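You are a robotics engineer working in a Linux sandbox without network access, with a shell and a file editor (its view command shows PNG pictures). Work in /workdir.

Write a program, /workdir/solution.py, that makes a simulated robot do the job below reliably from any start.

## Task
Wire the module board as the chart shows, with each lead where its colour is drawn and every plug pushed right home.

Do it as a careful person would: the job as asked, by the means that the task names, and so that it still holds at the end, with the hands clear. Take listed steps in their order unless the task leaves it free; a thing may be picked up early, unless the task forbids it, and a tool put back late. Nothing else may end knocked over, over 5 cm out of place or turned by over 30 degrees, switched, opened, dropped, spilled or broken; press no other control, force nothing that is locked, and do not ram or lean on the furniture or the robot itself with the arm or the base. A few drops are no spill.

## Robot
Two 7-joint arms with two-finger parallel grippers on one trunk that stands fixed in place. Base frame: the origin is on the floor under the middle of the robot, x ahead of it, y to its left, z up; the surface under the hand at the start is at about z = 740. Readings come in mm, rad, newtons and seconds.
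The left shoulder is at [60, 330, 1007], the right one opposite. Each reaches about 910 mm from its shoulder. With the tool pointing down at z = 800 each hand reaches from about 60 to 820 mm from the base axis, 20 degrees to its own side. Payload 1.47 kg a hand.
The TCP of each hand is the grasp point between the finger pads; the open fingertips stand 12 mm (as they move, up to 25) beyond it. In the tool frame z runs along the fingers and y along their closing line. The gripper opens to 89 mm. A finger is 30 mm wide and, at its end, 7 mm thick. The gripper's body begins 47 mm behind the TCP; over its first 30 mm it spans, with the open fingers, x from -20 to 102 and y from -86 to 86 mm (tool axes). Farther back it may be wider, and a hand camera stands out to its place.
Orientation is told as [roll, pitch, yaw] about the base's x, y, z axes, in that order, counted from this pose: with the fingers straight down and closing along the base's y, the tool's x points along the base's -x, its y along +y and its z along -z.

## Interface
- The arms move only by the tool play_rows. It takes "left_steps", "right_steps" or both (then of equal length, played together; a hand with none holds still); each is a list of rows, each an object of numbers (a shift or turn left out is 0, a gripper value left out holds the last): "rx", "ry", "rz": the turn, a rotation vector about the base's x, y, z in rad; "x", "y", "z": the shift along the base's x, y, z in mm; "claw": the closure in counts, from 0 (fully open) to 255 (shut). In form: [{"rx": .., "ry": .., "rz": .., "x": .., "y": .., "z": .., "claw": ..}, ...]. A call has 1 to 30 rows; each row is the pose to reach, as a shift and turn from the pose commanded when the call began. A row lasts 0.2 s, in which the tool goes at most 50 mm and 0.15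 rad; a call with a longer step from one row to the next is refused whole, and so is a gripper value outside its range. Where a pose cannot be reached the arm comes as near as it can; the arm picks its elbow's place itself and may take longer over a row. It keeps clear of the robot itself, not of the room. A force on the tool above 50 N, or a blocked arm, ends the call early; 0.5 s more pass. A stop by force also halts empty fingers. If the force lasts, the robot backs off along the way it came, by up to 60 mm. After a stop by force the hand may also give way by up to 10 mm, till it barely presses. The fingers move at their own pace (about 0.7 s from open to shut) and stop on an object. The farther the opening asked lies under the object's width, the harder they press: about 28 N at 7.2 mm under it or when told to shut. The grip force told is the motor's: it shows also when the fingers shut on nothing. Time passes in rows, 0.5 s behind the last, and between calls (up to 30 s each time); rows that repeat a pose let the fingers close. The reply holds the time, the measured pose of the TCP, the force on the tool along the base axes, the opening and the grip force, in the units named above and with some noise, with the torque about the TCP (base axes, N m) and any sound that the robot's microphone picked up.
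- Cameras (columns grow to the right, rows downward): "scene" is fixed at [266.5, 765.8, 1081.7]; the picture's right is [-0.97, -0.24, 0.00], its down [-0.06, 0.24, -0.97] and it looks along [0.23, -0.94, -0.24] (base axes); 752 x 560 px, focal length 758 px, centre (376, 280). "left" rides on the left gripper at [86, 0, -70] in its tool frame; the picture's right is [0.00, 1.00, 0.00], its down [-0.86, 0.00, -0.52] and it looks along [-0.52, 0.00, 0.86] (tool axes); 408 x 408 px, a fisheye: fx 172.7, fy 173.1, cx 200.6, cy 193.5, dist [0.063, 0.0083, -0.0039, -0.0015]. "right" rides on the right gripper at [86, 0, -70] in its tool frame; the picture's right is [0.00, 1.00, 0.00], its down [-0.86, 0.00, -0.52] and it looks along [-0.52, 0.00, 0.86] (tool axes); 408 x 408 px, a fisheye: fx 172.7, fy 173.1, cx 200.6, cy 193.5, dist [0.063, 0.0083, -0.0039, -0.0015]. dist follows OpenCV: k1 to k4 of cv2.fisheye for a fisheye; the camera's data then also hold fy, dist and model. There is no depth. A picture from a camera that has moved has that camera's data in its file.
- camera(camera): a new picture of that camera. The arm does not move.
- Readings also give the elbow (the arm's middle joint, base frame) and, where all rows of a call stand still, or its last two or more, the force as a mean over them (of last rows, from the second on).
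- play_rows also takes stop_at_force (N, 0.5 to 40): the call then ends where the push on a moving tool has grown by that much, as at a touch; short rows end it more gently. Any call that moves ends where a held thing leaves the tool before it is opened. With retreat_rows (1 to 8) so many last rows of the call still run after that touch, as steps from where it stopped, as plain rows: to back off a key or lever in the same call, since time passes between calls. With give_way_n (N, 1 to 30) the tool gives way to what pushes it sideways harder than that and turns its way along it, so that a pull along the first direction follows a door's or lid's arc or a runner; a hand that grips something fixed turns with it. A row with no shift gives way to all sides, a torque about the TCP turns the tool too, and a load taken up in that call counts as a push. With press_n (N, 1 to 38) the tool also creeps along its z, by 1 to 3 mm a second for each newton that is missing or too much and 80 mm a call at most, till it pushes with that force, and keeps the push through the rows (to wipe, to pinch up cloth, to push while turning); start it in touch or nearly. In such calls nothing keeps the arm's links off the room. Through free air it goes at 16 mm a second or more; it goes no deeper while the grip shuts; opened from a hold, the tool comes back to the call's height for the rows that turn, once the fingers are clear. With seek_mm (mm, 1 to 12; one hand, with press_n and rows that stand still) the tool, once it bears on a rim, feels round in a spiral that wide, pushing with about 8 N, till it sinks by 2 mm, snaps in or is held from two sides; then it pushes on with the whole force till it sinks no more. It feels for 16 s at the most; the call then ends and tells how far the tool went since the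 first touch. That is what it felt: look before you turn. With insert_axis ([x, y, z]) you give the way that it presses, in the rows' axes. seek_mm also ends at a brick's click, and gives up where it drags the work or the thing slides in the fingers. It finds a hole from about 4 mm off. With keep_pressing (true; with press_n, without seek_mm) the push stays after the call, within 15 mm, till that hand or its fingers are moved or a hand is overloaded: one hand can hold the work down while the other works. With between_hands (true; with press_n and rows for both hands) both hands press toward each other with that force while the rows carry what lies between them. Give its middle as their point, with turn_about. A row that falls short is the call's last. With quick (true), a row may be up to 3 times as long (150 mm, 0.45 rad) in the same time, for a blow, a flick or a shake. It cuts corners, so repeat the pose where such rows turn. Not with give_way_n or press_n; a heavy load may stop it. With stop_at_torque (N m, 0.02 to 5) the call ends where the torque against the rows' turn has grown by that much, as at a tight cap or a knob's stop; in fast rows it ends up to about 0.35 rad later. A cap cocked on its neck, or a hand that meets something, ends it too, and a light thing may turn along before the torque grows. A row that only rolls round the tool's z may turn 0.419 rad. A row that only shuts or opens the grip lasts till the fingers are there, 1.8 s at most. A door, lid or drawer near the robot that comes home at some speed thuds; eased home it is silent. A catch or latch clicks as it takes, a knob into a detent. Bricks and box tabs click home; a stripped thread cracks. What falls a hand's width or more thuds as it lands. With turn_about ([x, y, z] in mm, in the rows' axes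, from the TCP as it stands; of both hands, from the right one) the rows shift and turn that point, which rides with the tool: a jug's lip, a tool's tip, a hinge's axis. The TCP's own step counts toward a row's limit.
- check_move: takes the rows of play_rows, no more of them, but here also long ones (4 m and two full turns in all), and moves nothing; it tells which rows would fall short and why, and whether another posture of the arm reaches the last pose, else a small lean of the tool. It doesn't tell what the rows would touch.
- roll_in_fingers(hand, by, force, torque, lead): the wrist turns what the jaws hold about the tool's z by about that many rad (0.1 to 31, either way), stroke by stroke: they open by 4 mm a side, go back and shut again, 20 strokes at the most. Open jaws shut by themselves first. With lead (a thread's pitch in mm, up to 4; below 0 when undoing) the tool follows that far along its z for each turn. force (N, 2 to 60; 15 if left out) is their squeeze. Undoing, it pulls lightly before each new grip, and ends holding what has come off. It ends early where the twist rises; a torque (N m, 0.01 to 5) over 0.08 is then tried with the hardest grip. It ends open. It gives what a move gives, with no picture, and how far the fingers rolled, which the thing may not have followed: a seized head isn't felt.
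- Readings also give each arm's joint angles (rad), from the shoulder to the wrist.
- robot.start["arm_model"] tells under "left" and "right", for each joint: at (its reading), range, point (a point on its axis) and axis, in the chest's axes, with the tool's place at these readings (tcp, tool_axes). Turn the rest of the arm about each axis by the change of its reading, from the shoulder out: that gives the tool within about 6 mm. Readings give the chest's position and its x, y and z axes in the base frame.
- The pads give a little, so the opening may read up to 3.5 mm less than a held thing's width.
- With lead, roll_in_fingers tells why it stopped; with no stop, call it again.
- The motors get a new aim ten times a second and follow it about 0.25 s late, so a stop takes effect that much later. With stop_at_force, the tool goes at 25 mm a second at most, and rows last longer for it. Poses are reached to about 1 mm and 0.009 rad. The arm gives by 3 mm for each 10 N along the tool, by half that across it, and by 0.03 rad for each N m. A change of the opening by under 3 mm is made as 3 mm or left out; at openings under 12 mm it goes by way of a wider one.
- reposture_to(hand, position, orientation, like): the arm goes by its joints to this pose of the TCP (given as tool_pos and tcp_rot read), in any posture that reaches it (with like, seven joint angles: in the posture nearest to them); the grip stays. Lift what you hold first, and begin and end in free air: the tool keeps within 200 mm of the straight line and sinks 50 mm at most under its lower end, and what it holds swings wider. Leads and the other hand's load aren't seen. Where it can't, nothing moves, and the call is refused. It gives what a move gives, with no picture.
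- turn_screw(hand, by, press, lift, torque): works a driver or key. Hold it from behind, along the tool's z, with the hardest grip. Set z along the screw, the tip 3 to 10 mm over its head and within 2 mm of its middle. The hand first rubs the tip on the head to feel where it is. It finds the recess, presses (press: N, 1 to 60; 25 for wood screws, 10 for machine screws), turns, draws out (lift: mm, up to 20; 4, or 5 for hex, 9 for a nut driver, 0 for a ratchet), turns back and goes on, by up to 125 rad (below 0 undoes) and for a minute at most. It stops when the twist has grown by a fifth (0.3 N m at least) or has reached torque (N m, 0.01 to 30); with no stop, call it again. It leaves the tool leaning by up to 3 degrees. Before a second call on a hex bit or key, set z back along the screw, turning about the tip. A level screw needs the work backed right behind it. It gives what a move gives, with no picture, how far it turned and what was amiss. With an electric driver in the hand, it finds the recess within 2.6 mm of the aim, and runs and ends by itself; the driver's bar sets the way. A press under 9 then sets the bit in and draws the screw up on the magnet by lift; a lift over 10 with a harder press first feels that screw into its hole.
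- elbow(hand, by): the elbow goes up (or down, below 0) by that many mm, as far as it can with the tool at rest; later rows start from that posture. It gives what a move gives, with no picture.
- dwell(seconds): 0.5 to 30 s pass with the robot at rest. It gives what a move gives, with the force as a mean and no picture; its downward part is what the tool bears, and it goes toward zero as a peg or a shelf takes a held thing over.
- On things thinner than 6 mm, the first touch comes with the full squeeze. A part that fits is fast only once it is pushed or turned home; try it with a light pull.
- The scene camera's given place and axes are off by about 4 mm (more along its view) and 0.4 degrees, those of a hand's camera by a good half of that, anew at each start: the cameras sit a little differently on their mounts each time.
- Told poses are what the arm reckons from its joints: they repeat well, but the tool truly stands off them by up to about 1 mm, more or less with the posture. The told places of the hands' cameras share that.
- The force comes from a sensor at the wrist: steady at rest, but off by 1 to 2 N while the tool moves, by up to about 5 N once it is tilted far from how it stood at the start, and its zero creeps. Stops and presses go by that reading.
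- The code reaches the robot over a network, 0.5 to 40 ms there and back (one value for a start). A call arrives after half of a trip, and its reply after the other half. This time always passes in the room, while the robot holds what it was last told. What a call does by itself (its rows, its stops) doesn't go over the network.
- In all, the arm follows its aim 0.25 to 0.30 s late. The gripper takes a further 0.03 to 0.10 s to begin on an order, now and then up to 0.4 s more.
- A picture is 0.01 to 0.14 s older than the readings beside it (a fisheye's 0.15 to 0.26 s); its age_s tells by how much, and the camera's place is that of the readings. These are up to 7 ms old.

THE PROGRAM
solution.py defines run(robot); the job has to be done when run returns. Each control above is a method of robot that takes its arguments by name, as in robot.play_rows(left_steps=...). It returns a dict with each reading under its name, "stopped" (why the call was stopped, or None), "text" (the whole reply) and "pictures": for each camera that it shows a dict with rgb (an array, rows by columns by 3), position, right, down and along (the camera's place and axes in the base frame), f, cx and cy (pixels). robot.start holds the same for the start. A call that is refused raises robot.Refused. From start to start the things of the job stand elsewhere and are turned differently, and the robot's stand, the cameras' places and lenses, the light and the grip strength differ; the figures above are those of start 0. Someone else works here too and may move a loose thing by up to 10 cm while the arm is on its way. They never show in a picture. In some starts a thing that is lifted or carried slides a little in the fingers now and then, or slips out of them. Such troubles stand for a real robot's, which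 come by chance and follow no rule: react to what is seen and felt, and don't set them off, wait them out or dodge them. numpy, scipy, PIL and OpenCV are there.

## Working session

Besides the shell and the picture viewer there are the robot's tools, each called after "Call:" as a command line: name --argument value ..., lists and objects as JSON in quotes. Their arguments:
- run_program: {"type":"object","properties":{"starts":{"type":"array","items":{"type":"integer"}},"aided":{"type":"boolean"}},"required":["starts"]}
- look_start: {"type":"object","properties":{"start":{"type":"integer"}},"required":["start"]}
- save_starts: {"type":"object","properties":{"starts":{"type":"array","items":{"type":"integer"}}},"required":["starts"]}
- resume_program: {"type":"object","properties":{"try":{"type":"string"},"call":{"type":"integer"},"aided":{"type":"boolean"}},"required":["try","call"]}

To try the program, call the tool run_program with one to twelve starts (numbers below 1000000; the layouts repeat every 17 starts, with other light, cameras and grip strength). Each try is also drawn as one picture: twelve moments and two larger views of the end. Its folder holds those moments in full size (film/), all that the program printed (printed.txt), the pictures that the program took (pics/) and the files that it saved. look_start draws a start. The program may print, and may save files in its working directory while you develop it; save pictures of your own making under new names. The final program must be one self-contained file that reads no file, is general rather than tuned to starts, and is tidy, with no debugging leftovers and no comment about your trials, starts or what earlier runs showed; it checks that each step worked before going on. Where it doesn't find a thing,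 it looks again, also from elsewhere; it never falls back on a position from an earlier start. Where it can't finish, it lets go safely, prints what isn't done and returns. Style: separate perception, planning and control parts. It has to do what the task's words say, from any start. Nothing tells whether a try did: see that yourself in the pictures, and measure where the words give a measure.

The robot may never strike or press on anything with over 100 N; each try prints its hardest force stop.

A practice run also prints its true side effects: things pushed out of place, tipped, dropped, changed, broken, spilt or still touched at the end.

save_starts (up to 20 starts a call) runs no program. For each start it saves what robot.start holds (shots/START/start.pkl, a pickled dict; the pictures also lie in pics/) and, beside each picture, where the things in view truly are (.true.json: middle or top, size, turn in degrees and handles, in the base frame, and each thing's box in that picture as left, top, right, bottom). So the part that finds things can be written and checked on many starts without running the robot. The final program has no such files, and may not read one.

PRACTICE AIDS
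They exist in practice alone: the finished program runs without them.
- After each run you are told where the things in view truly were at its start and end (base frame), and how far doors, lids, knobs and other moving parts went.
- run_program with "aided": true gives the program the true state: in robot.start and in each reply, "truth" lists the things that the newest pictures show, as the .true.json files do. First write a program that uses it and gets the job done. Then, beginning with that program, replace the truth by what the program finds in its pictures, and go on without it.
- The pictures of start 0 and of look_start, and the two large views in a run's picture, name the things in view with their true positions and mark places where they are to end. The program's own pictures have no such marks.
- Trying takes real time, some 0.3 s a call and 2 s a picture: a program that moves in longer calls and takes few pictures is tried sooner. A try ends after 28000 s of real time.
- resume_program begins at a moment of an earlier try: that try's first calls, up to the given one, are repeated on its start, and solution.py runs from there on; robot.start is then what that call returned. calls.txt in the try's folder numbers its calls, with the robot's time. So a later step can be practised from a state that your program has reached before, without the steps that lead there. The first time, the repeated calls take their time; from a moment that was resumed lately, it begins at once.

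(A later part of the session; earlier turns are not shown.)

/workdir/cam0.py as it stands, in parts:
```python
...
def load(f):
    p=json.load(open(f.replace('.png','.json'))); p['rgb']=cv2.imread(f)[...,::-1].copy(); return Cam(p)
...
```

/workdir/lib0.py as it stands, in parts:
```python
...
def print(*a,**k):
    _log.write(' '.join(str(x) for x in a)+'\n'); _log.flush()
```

View /workdir/v/a.png

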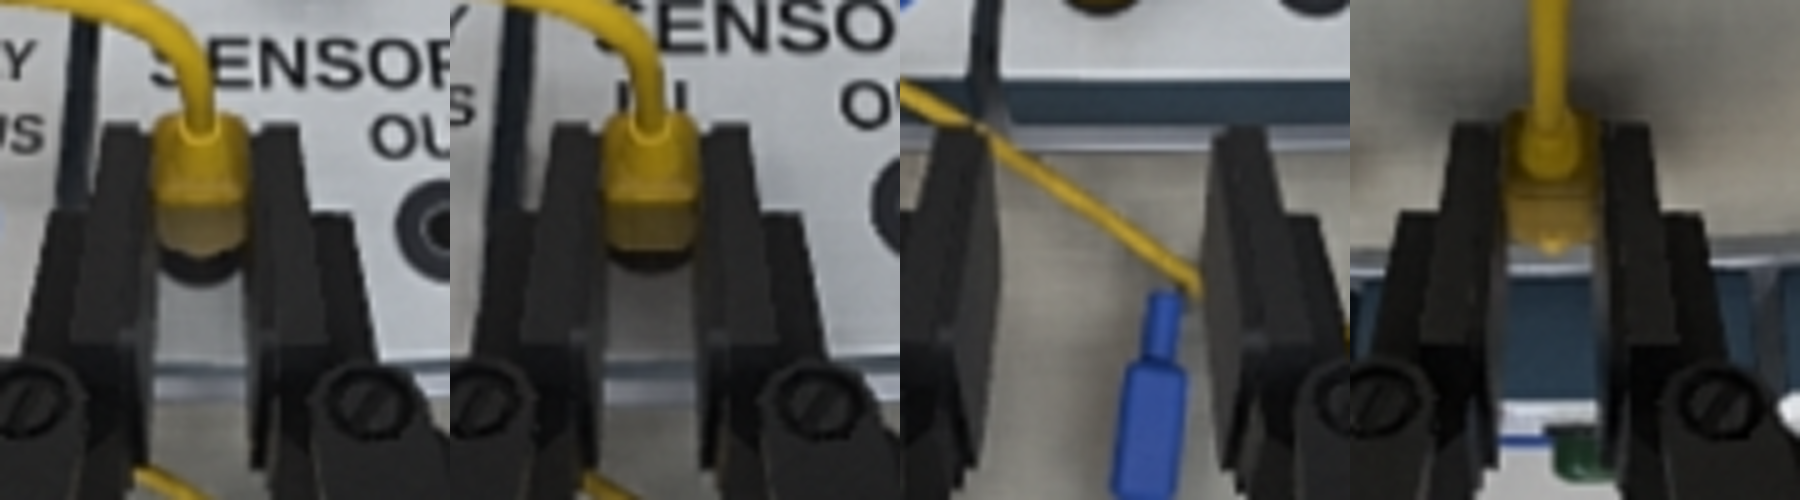

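```bash
cd /workdir && ls && cat lib0.py && cat cam0.py && cat ba0.py && cat e5.py
```

```text
ba0.py
cam0.py
e1.py
e2.py
e3.py
e4.py
e5.py
lib0.py
log.txt
mont.py
pics
runs
shots
solution.py
start0
t.py
v
import numpy as np, cv2, pickle, time
from scipy.spatial.transform import Rotation as Rot
R0=np.diag([-1.,1,-1])
def rv(v): return Rot.from_rotvec(v).as_matrix()
def Rz(a): return rv([0,0,a])
def Ry(a): return rv([0,a,0])
def Rx(a): return rv([a,0,0])
rad=np.radians
def pose(r,h): return np.array(r[h+'_tool_pos']), Rot.from_euler('xyz',r[h+'_tcp_rot']).as_matrix()@R0
def ori(heading,lean,camtop=False):
    R=Rz(rad(heading))@Ry(-rad(lean))@R0
    return R@Rz(np.pi) if camtop else R
def rpy(R): return [float(a) for a in Rot.from_matrix(R@R0).as_euler('xyz')]
class Arm:
    def __init__(s,start,h):
        m=start['arm_model'][h]; s.h=h
        C=np.array(start['chest axes']).T; c=np.array(start['chest position'])
        s.at=np.array(m['at']); s.rng=np.array(m['range'])
        s.pt=np.array(m['point'])@C.T+c; s.ax=np.array(m['axis'])@C.T; s.ax/=np.linalg.norm(s.ax,axis=1)[:,None]
        s.tcp=C@np.array(m['tcp'])+c; s.R=Rot.from_matrix(C@np.array(m['tool_axes']).T).as_matrix()
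        s.K=[np.array([[0,-a[2],a[1]],[a[2],0,-a[0]],[-a[1],a[0],0]]) for a in s.ax]
        s.K2=[k@k for k in s.K]
    def fk(s,q):
        R=np.eye(3);t=np.zeros(3);P=np.empty((7,3));A=np.empty((7,3));d=q-s.at
        for i in range(7):
            P[i]=R@s.pt[i]+t;A[i]=R@s.ax[i]
            R=R@(np.eye(3)+np.sin(d[i])*s.K[i]+(1-np.cos(d[i]))*s.K2[i]); t=P[i]-R@s.pt[i]
        return R@s.tcp+t,R@s.R,P,A
    def ik(s,p,R,q,it=60,margin=0.08):
        q=np.array(q,float)
        for _ in range(it):
            p0,Rc,P,A=s.fk(q)
            e=np.r_[p-p0,200*cv2.Rodrigues(R@Rc.T)[0].ravel()]
            n=np.linalg.norm(e)
            if n<0.3: return q,n
            J=np.vstack([np.cross(A,p0-P).T,200*A.T])
            dq=J.T@np.linalg.solve(J@J.T+100*np.eye(6),e*min(1,100/n))
            q=np.clip(q+dq,s.rng[:,0]+margin,s.rng[:,1]-margin)
        return q,n
class Bot:
    def __init__(s,robot):
        s.r=robot; s.last=robot.start; s.n=0
    def pose(s,h): return pose(s.last,h)
    def play(s,h,rows,**k):
        s.last=s.r.play_rows(**{h+'_steps':rows},**k); r=s.last
        extra=[l for l in r['text'].split('\n') if not l.startswith(('left_','right_','chest','time'))]
        print(f"t={r['time']:.1f}",h,r[h+'_tool_pos'],r[h+'_tcp_rot'],'F',r[h+'_wrist_force'],'gap',r[h+'_finger_gap'],r[h+'_finger_force'],'q',r[h+'_joint angles'],r['stopped'],extra,list(r.get('pictures',{})))
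        return r
    def path(s,h,poses,claw=None,step=30,ang=0.13,**k):
        pts=[];p0,Ra=s.pose(h)
        for p,R in poses:
            p=np.array(p,float);w=Rot.from_matrix(R@Ra.T).as_rotvec()
            n=int(max(1,np.ceil(np.linalg.norm(p-p0)/step),np.ceil(np.linalg.norm(w)/ang)))
            pts+=[(p0+(p-p0)*i/n,rv(w*i/n)@Ra) for i in range(1,n+1)];p0,Ra=p,R
        while pts:
            p0,Ra=s.pose(h);rows=[]
            for p,R in pts[:30]:
                w=Rot.from_matrix(R@Ra.T).as_rotvec();d=p-p0
                row=dict(zip(('x','y','z','rx','ry','rz'),map(float,np.r_[d,w])))
                if claw is not None: row['claw']=claw
                rows.append(row)
            pts=pts[30:];r=s.play(h,rows,**k)
            if r['stopped']: break
        return r
    def go(s,h,p,R,**k): return s.path(h,[(p,R)],**k)
    def claw(s,h,c): return s.play(h,[{'claw':c}]*2)
    def pic(s,c,tag=''):
        r=s.r.camera(camera=c); s.cam=r; p=r['pictures'][c]; s.n+=1
        pickle.dump((r,s.last),open(f'p{s.n:03d}_{c}_{tag}.pkl','wb'))
        return p
    def truth(s,r=None,name='plug'):
        r=r or s.last
        return r.get('truth')
def solve(arm,p,R,q7=None):
    sols=[]
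    sg=1 if arm.h=='left' else -1
    p=np.array(p,float)
    w=p-250*R[:,2]; az=np.arctan2(w[1]-sg*330,w[0]-60)
    for sw in (0,0.5,-0.5):
      for q5 in (0,):
        for s7 in ((-2.2,0,2.2) if q7 is None else (q7,)):
            q=np.array([-sg*az+sw,0.2,-sw,1.8,q5,0.9,s7])
            q,n=arm.ik(p,R,q,it=80,margin=0.12)
            if n<0.5:
                el=arm.fk(q)[2][3]
                m=np.minimum(q-arm.rng[:,0],arm.rng[:,1]-q)
                sols.append((-el[2]/100+np.sum(np.maximum(0,0.6-m)**2)*10+0.1*abs(q[4]),q))
    sols.sort(key=lambda a:a[0]); return sols[0][1] if sols else None
def jump(b,h,p,R,q7=None):
    arm=Arm(b.r.start,h); q=solve(arm,p,R,q7); print('jump to',np.round(q,2))
    r=b.last=b.r.reposture_to(hand=h,position=[float(a) for a in p],orientation=rpy(R),like=[float(a) for a in q])
    print(f"t={r['time']:.1f}",h,r[h+'_tool_pos'],r[h+'_tcp_rot'],'q',r[h+'_joint angles'],r['stopped'])
import sys
_log=open('log.txt','w')
def print(*a,**k):
    _log.write(' '.join(str(x) for x in a)+'\n'); _log.flush()
import numpy as np, cv2, json, pickle
class Cam:
    def __init__(s,p):
        s.rgb=p.get('rgb'); s.pos=np.array(p['position'],float)
        s.M=np.array([p['right'],p['down'],p['along']],float)
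        s.f=np.array([p['f'],p.get('fy',p['f'])]); s.c=np.array([p['cx'],p['cy']])
        s.k=np.array(p['dist']) if p.get('model')=='fisheye' else None
    def proj(s,P):
        q=(np.asarray(P,float)-s.pos)@s.M.T
        if s.k is None: return q[...,:2]/q[...,2:]*s.f+s.c
        r=np.hypot(q[...,0],q[...,1])+1e-9; t=np.arctan2(r,q[...,2]); t2=t*t
        d=t*(1+t2*(s.k[0]+t2*(s.k[1]+t2*(s.k[2]+t2*s.k[3]))))
        return q[...,:2]*(d/r)[...,None]*s.f+s.c
    def ray(s,uv):
        m=(np.asarray(uv,float)-s.c)/s.f
        if s.k is None: v=np.concatenate([m,np.ones_like(m[...,:1])],-1)
        else:
            d=np.linalg.norm(m,axis=-1)+1e-9; t=d.copy()
            for _ in range(12):
                t2=t*t; t=d/(1+t2*(s.k[0]+t2*(s.k[1]+t2*(s.k[2]+t2*s.k[3]))))
            v=np.concatenate([m*(np.sin(t)/d)[...,None],np.cos(t)[...,None]],-1)
        v=v@s.M; return v/np.linalg.norm(v,axis=-1,keepdims=True)
    def onz(s,uv,z):
        v=s.ray(uv); return s.pos+v*((z-s.pos[2])/v[...,2])[...,None]
    def plane(s,o,a,b,w,h,res):
        u,v=np.meshgrid(np.arange(int(w/res))*res,np.arange(int(h/res))*res)
        uv=s.proj(np.array(o)+u[...,None]*np.array(a)+v[...,None]*np.array(b)).astype(np.float32)
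        return cv2.remap(s.rgb,uv[...,0],uv[...,1],cv2.INTER_CUBIC)
def load(f):
    p=json.load(open(f.replace('.png','.json'))); p['rgb']=cv2.imread(f)[...,::-1].copy(); return Cam(p)
def tri(cs,uvs):
    A=np.zeros((3,3));b=np.zeros(3)
    for c,uv in zip(cs,uvs):
        v=c.ray(uv);Q=np.eye(3)-np.outer(v,v);A+=Q;b+=Q@c.pos
    return np.linalg.solve(A,b)
def grid(im,res,step,x0=0,y0=0,sx=1,sy=1):
    im=im.copy();o=im.copy()
    for i in range(0,int(im.shape[1]*res)+1,step):
        cv2.line(o,(int(i/res),0),(int(i/res),im.shape[0]),(0,255,255),1); cv2.putText(im,str(x0+sx*i),(int(i/res)+1,10),0,0.35,(255,0,255),1)
    for i in range(0,int(im.shape[0]*res)+1,step):
        cv2.line(o,(0,int(i/res)),(im.shape[1],int(i/res)),(0,255,255),1); cv2.putText(im,str(y0+sy*i),(0,int(i/res)-1),0,0.35,(255,0,255),1)
    return cv2.addWeighted(im,0.75,o,0.25,0)
from cam0 import *
from lib0 import rv,Rz
from scipy.optimize import least_squares
import glob
def rings(c,z=775):
    res=1.0;o=np.array([540,-420,z])
    im=c.plane(o,[1,0,0],[0,1,0],280,900,res).astype(np.float32).min(2)
    yy,xx=np.mgrid[-15:16,-15:16]*res; r=np.hypot(xx,yy)
    T=np.clip((r-11)/2,-.5,.5).astype(np.float32); m=((r<15)&(r>6)).astype(np.float32)
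    S=np.nan_to_num(cv2.matchTemplate(im,T,cv2.TM_CCOEFF_NORMED,mask=m)); S[np.abs(S)>1.01]=0
    pk=(S==cv2.dilate(S,np.ones((21,21))))&(S>.88); pk[[0,-1]]=0; pk[:,[0,-1]]=0
    out=[]
    for j,i in zip(*np.nonzero(pk)):
        if im[j:j+31,i:i+31].std()<15: continue
        di=.5*(S[j,i-1]-S[j,i+1])/(S[j,i-1]-2*S[j,i]+S[j,i+1]); dj=.5*(S[j-1,i]-S[j+1,i])/(S[j-1,i]-2*S[j,i]+S[j+1,i])
        out.append(o+[(i+di+15)*res,(j+dj+15)*res,0])
    return np.array(out).reshape(-1,3)
def socks(x,a=24.,m=98.):
    u=np.array([(2-i//2)*m+(a if i%2==0 else -a) for i in range(10)])
    return x[:3]+u[:,None]*Rz(x[3])[:,1]
for s in (0,8,11):
    fs=[f for f in sorted(glob.glob(f'runs/007_start{s}/pics/*t.png')) if '000_' not in f]
    cs=[load(f) for f in fs]; D=[rings(c) for c in cs]; allp=np.vstack(D)
    best=None
    for p in allp[::3]:
      for i in range(10):
        for yaw in np.radians(np.arange(-12,13,1.)):
            S=socks(np.r_[0,0,0,yaw]); x=np.r_[p-S[i],yaw]; d=np.linalg.norm(allp[:,None]-socks(x)[None],axis=2).min(1)
            sc=np.sum(np.maximum(0,1-d/10))
            if best is None or sc>best[0]: best=(sc,x)
    x0=best[1]; obs=[]
    for f,c,d in zip(fs,cs,D):
        if not len(d): continue
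        dd=np.linalg.norm(d[:,None]-socks(x0)[None],axis=2); k=dd.min(1)<14
        uv=c.proj(d[k]); ok=np.linalg.norm(uv-c.c,axis=1)<170
        obs.append((c,int('left' in f),dd.argmin(1)[k][ok],uv[ok]))
    for mode in (0,1,2):
        def res(x,parts=False):
            S=socks(x,x[4],x[5]);R=[]
            for c,h,idx,uv in obs:
                e=x[6+11*h:17+11*h]
                c2=Cam(dict(position=c.pos+e[:3]@c.M,right=0,down=0,along=0,f=1,cx=0,cy=0)); c2.M=rv(e[3:6]/1000)@c.M; c2.k=c.k+np.array([e[9]/1000,0,0,0])*(mode>1); c2.f=c.f*(1+np.array([e[6],e[6]+e[10]*(mode>1)])/1000*(mode>0)); c2.c=c.c+e[7:9]*(mode>1)
                R.append((c2.proj(S[idx])-uv).ravel())
            if parts: return R
            return np.r_[np.concatenate(R),x[6:]/np.tile([3,3,3,10,10,10,20,3,3,20,10],2)*.2]
        r=least_squares(res,np.r_[x0,24,98,np.zeros(22)],loss='soft_l1',f_scale=.3)
        np.set_printoptions(precision=2,suppress=True,linewidth=200)
        print(s,mode,r.x[:6],'rms',np.sqrt(np.mean(r.fun[:-22]**2)).round(3),len(r.fun)//2); print('    R',r.x[6:17],'L',r.x[17:])
    print('   ',[round(float(np.sqrt(np.mean(a**2))),2) for a in res(r.x,True)], r.x[3])
SOCK=[np.array([651,-50+(2-i//2)*98+(24 if i%2==0 else -24),776.]) for i in range(10)]
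AL=30
def grasp_pose(c,hd,al=AL):
    R=ori(hd,al); n=Rz(rad(hd))[:,0]
    corner=np.array(c,float)-16*n; corner[2]=741.5
    return corner-R@np.array([15,0,26.]),R
def tr(b,col):
    b.pic('scene'); print([(t['centre'],t.get('yaw'),t.get('tilt')) for t in b.cam['truth'] if t['name']==col+' plug'])
def run(robot):
    b=Bot(robot); h='right'; c=[559,-138,747]; hd=-8; sock=SOCK[4]
    b.go('left',[430,330,1100],R0)
    p,R=grasp_pose(c,hd)
    jump(b,h,p+[0,0,40],R)
    b.go(h,p+[0,0,30],R,claw=165)
    b.go(h,p+[0,0,-6],R,step=5,stop_at_force=5); b.play(h,[{},{},{}]); b.go(h,p,R); b.claw(h,255)
    p,Rg=b.pose(h); cin=Rg.T@(np.array(c)-p)
    b.go(h,p+[0,0,40],R)
    c0=np.array(c)+[0,0,60]; c1=sock+[-20,0,70]
    for t in (.25,.5,.75,1):
        Rt=ori(hd-hd*t,AL+(90-2*AL)*t)@Rz(np.pi*t); pp=c0+(c1-c0)*t-Rt@cin
        arm=Arm(robot.start,h); q,n=arm.ik(pp,Rt,b.last[h+'_joint angles'])
        r=b.last=robot.reposture_to(hand=h,position=list(map(float,pp)),orientation=rpy(Rt),like=list(map(float,q))); print(r['time'],q.round(2),r[h+'_joint angles']); tr(b,'yellow')
    b.go(h,sock+[0,0,33]-Rt@cin,Rt); b.go(h,sock+[0,0,33]-Rt@cin,Rt); b.play(h,[{},{}]); b.pic(h); tr(b,'yellow')
    for z in range(12):
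        r=b.play(h,[{'z':-2.5}]*3)
        if r[h+'_wrist_force'][2]>25: break
    tr(b,'yellow'); b.pic(h)
    b.claw(h,165)
    p,R=b.pose(h); b.go(h,p-70*R[:,2],R); b.pic(h); tr(b,'yellow')
```

```bash
cd /workdir && cat shots/0/pics/000_scene.true.json | head -150; cat shots/0/pics/000_left.json; ls runs runs/007_start0 runs/007_start0/pics
```

```text
{"time_s": 0.0, "things": [{"name": "red lead", "centre": [431.0, 213.0, 743.0], "corners": [[509.0, 218.0, 747.0], [379.0, 243.0, 742.0], [369.0, 207.0, 742.0], [499.0, 174.0, 747.0]], "top_z": 747.0, "box": [261, 464, 428, 533]}, {"name": "red plug", "centre": [535.0, 213.0, 747.0], "size": [14.0, 14.0, 56.0], "yaw": -103.0, "tilt": 90, "foot_top_z": [740.0, 754.0], "box": [208, 470, 264, 495]}, {"name": "red plug", "centre": [524.0, 168.0, 747.0], "size": [14.0, 14.0, 56.0], "yaw": -103.0, "tilt": 90, "foot_top_z": [740.0, 754.0], "box": [240, 448, 293, 472]}, {"name": "yellow lead", "centre": [456.0, -147.0, 743.0], "corners": [[533.0, -134.0, 747.0], [401.0, -122.0, 742.0], [395.0, -158.0, 742.0], [527.0, -180.0, 747.0]], "top_z": 747.0, "box": [349, 340, 460, 369]}, {"name": "yellow plug", "centre": [559.0, -138.0, 747.0], "size": [14.0, 14.0, 56.0], "yaw": -98.0, "tilt": 90, "foot_top_z": [740.0, 754.0], "box": [310, 343, 350, 357]}, {"name": "yellow plug", "centre": [553.0, -184.0, 747.0], "size": [14.0, 14.0, 56.0], "yaw": -98.0, "tilt": 90, "foot_top_z": [740.0, 754.0], "box": [325, 333, 364, 346]}, {"name": "green lead", "centre": [430.0, -316.0, 743.0], "corners": [[504.0, -294.0, 747.0], [479.0, -255.0, 747.0], [375.0, -330.0, 742.0], [395.0, -362.0, 742.0]], "top_z": 747.0, "box": [398, 312, 489, 329]}, {"name": "green plug", "centre": [500.0, -241.0, 747.0], "size": [14.0, 14.0, 56.0], "yaw": -56.0, "tilt":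 90, "foot_top_z": [740.0, 754.0], "box": [372, 323, 410, 335]}, {"name": "green plug", "centre": [526.0, -279.0, 747.0], "size": [14.0, 14.0, 56.0], "yaw": -56.0, "tilt": 90, "foot_top_z": [740.0, 754.0], "box": [362, 314, 399, 326]}, {"name": "black lead", "centre": [425.0, 76.0, 743.0], "corners": [[501.0, 63.0, 747.0], [495.0, 108.0, 747.0], [369.0, 88.0, 742.0], [369.0, 53.0, 742.0]], "top_z": 747.0, "box": [318, 414, 458, 449]}, {"name": "black plug", "centre": [521.0, 112.0, 747.0], "size": [14.0, 14.0, 56.0], "yaw": -83.0, "tilt": 90, "foot_top_z": [740.0, 754.0], "box": [263, 425, 319, 443]}, {"name": "black plug", "centre": [527.0, 66.0, 747.0], "size": [14.0, 14.0, 56.0], "yaw": -83.0, "tilt": 90, "foot_top_z": [740.0, 754.0], "box": [274, 406, 327, 423]}, {"name": "blue lead", "centre": [463.0, -2.0, 743.0], "corners": [[539.0, 12.0, 747.0], [412.0, 23.0, 742.0], [404.0, -12.0, 742.0], [534.0, -34.0, 747.0]], "top_z": 747.0, "box": [308, 378, 433, 416]}, {"name": "blue plug", "centre": [565.0, 8.0, 747.0], "size": [14.0, 14.0, 56.0], "yaw": -97.0, "tilt": 90, "foot_top_z": [740.0, 754.0], "box": [263, 383, 309, 400]}, {"name": "blue plug", "centre": [559.0, -37.0, 747.0], "size": [14.0, 14.0, 56.0], "yaw": -97.0, "tilt": 90, "foot_top_z": [740.0, 754.0], "box": [282, 369, 326, 385]}]}{"position": [365.2, 100.5, 1100.1], "right": [-0.0018, 1.0, 0.0004], "down": [0.8577, 0.0014, 0.5142], "along": [0.5142, 0.0012, -0.8577], "f": 172.7, "cx": 200.6, "cy": 193.5, "fy": 173.1, "dist": [0.063, 0.0083, -0.0039, -0.0015], "model": "fisheye", "age_s": 0.189}runs:
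002_start0
003_start0
004_start0
005_start0
006_start0
007_start0
007_start11
007_start8
008_start0
009_start0

runs/007_start0:
calls.txt
film
film.png
p001_right_.pkl
p002_right_.pkl
p003_right_.pkl
p004_right_.pkl
p005_right_.pkl
p006_right_.pkl
p007_right_.pkl
p008_right_.pkl
p009_left_.pkl
p010_left_.pkl
p011_left_.pkl
p012_left_.pkl
p013_left_.pkl
p014_left_.pkl
p015_left_.pkl
p016_left_.pkl
pics
printed.txt
solution.py

runs/007_start0/pics:
000_left.json
000_left.png
000_right.json
000_right.png
000_scene.json
000_scene.png
005_right.json
005_right.png
008_right.json
008_right.png
012_right.json
012_right.png
015_right.json
015_right.png
019_right.json
019_right.png
022_right.json
022_right.png
026_right.json
026_right.png
029_right.json
029_right.png
036_left.json
036_left.png
039_left.json
039_left.png
043_left.json
043_left.png
046_left.json
046_left.png
050_left.json
050_left.png
053_left.json
053_left.png
057_left.json
057_left.png
060_left.json
060_left.png
```

```bash
cd /workdir && python3 mont.py v/m.png 3 1.0 shots/0/pics/000_scene.png shots/0/pics/000_left.png shots/0/pics/000_right.png && python3 mont.py v/m2.png 4 1.0 runs/007_start8/pics/0[0-9][1-9]_*.png runs/007_start8/pics/0[1-9]0_*.png; cat mont.py; cat e3.py; python3 -c "
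import pickle
s=pickle.load(open('shots/0/start.pkl','rb'));print(s['arm_model'])"
```

```text
import sys,cv2,numpy as np
def mont(ims,cols,out,scale=1.0):
    ims=[cv2.resize(i,None,fx=scale,fy=scale,interpolation=cv2.INTER_CUBIC if scale>1 else cv2.INTER_AREA) for i in ims]
    h=max(i.shape[0] for i in ims);w=max(i.shape[1] for i in ims)
    rows=(len(ims)+cols-1)//cols
    M=np.zeros((rows*h,cols*w,3),np.uint8)
    for k,i in enumerate(ims):
        M[k//cols*h:k//cols*h+i.shape[0],k%cols*w:k%cols*w+i.shape[1]]=i
    cv2.imwrite(out,M)
if __name__=='__main__':
    mont([cv2.imread(f) for f in sys.argv[4:]],int(sys.argv[2]),sys.argv[1],float(sys.argv[3]))
SOCK=[np.array([659.5+(7-i)*0.3,177-50*i,772.]) for i in range(10)]
AL=30
def grasp_pose(c,hd,al=AL):
    R=ori(hd,al); n=Rz(rad(hd))[:,0]
    corner=np.array(c,float)-16*n; corner[2]=741.5
    return corner-R@np.array([15,0,26.]),R
def plugs(b,col):
    b.pic('scene'); return [t for t in b.cam['truth'] if t['name']==col+' plug']
def do(b,h,c,hd,sock,sg,hd2=0):
    p,R=grasp_pose(c,hd)
    jump(b,h,p+[0,0,100],R)
    b.go(h,p+[0,0,30],R,claw=165); b.play(h,[{},{}]); b.go(h,p+[0,0,30],R)
    b.go(h,p,R,step=10,stop_at_force=8); b.claw(h,255); b.pic(h); b.pic('scene')
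    p,Rg=b.pose(h)
    cin=Rg.T@(np.array(c)-p)
    P=[(p+[0,0,40],R)]
    c0=np.array(c)+[0,0,60]; c1=sock+[-20,0,70]
    for t in np.linspace(0,1,25):
        Rt=ori(hd+(hd2-hd)*t,AL+(90-2*AL)*t)@Rz(sg*np.pi*t); P.append((c0+(c1-c0)*t-Rt@cin,Rt))
    b.path(h,P[:14],ang=0.145); b.pic('scene'); b.path(h,P[14:],ang=0.145); b.pic('scene')
    Rt=P[-1][1]
    b.go(h,sock+[0,0,33]-Rt@cin,Rt); b.go(h,sock+[0,0,33]-Rt@cin,Rt); b.play(h,[{},{}]); b.pic(h); b.pic('scene'); print([t for t in b.cam['truth'] if t['name'].endswith('plug') and t['centre'][2]>760])
    b.play(h,[{}]*5,press_n=25,seek_mm=4,insert_axis=[0,0,-1]); b.pic(h)
    b.pic('scene'); print([t for t in b.cam['truth'] if t['name'].endswith('plug') and t['centre'][2]>760])
    b.claw(h,165)
    p,R=b.pose(h); b.go(h,p-70*R[:,2],R); b.pic(h); b.pic('scene')
    b.go(h,p-70*R[:,2]+[-60,0,60],R); b.pic('scene')
def run(robot):
    b=Bot(robot)
    b.go('left',[451,330,1030],R0)
    do(b,'right',[559,-138,747],-8,SOCK[4],-1)
{'left': {'at': [0.48206, -0.08412, 0.04451, 1.9525, 0.00489, 1.27549, -2.61642], 'range': [[-3.05433, 3.05433], [-2.02458, 2.05949], [-3.05433, 3.05433], [-0.05236, 3.15905], [-3.05433, 3.05433], [-1.65806, 3.10669], [-3.05433, 3.05433]], 'point': [[60.0, 330.0, 0.0], [60.0, 330.0, 0.0], [38.2, 341.4, 292.0], [83.4, 315.1, 296.4], [386.2, 139.3, 270.0], [386.2, 139.3, 270.0], [451.8, 101.3, 172.8]], 'axis': [[0.0, 0.0, -1.0], [0.4636, 0.8861, 0.0], [0.0745, -0.039, -0.9965], [0.5023, 0.8647, 0.0037], [-0.8272, 0.4793, 0.2933], [0.5011, 0.8654, -0.0009], [0.0025, -0.0004, 1.0]], 'slides': [False, False, False, False, False, False, False], 'tcp': [451.4, 101.3, 23.0], 'tool_axes': [[-1.0, -0.0003, 0.0025], [-0.0003, 1.0, 0.0004], [-0.0025, 0.0004, -1.0]]}, 'right': {'at': [1.38125, -0.58486, -0.83235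, 2.19772, -0.42865, 1.38125, -2.41536], 'range': [[-3.05433, 3.05433], [-2.02458, 2.05949], [-3.05433, 3.05433], [-0.05236, 3.15905], [-3.05433, 3.05433], [-1.65806, 3.10669], [-3.05433, 3.05433]], 'point': [[60.0, -330.0, 0.0], [60.0, -330.0, 0.0], [29.5, -488.9, 244.3], [73.2, -467.2, 263.8], [356.2, -259.4, 268.6], [356.2, -259.4, 268.6], [413.1, -208.9, 171.6]], 'axis': [[0.0, 0.0, 1.0], [-0.9821, 0.1885, 0.0], [-0.104, -0.5422, 0.8338], [-0.5449, 0.7324, 0.4082], [0.7348, 0.6516, -0.1882], [-0.6635, 0.7482, 0.0], [0.0002, 0.0002, -1.0]], 'slides': [False, False, False, False, False, False, False], 'tcp': [413.1, -208.9, 21.8], 'tool_axes': [[-1.0, 0.0007, -0.0002], [0.0007, 1.0, 0.0002], [0.0002, 0.0002, -1.0]]}}
```

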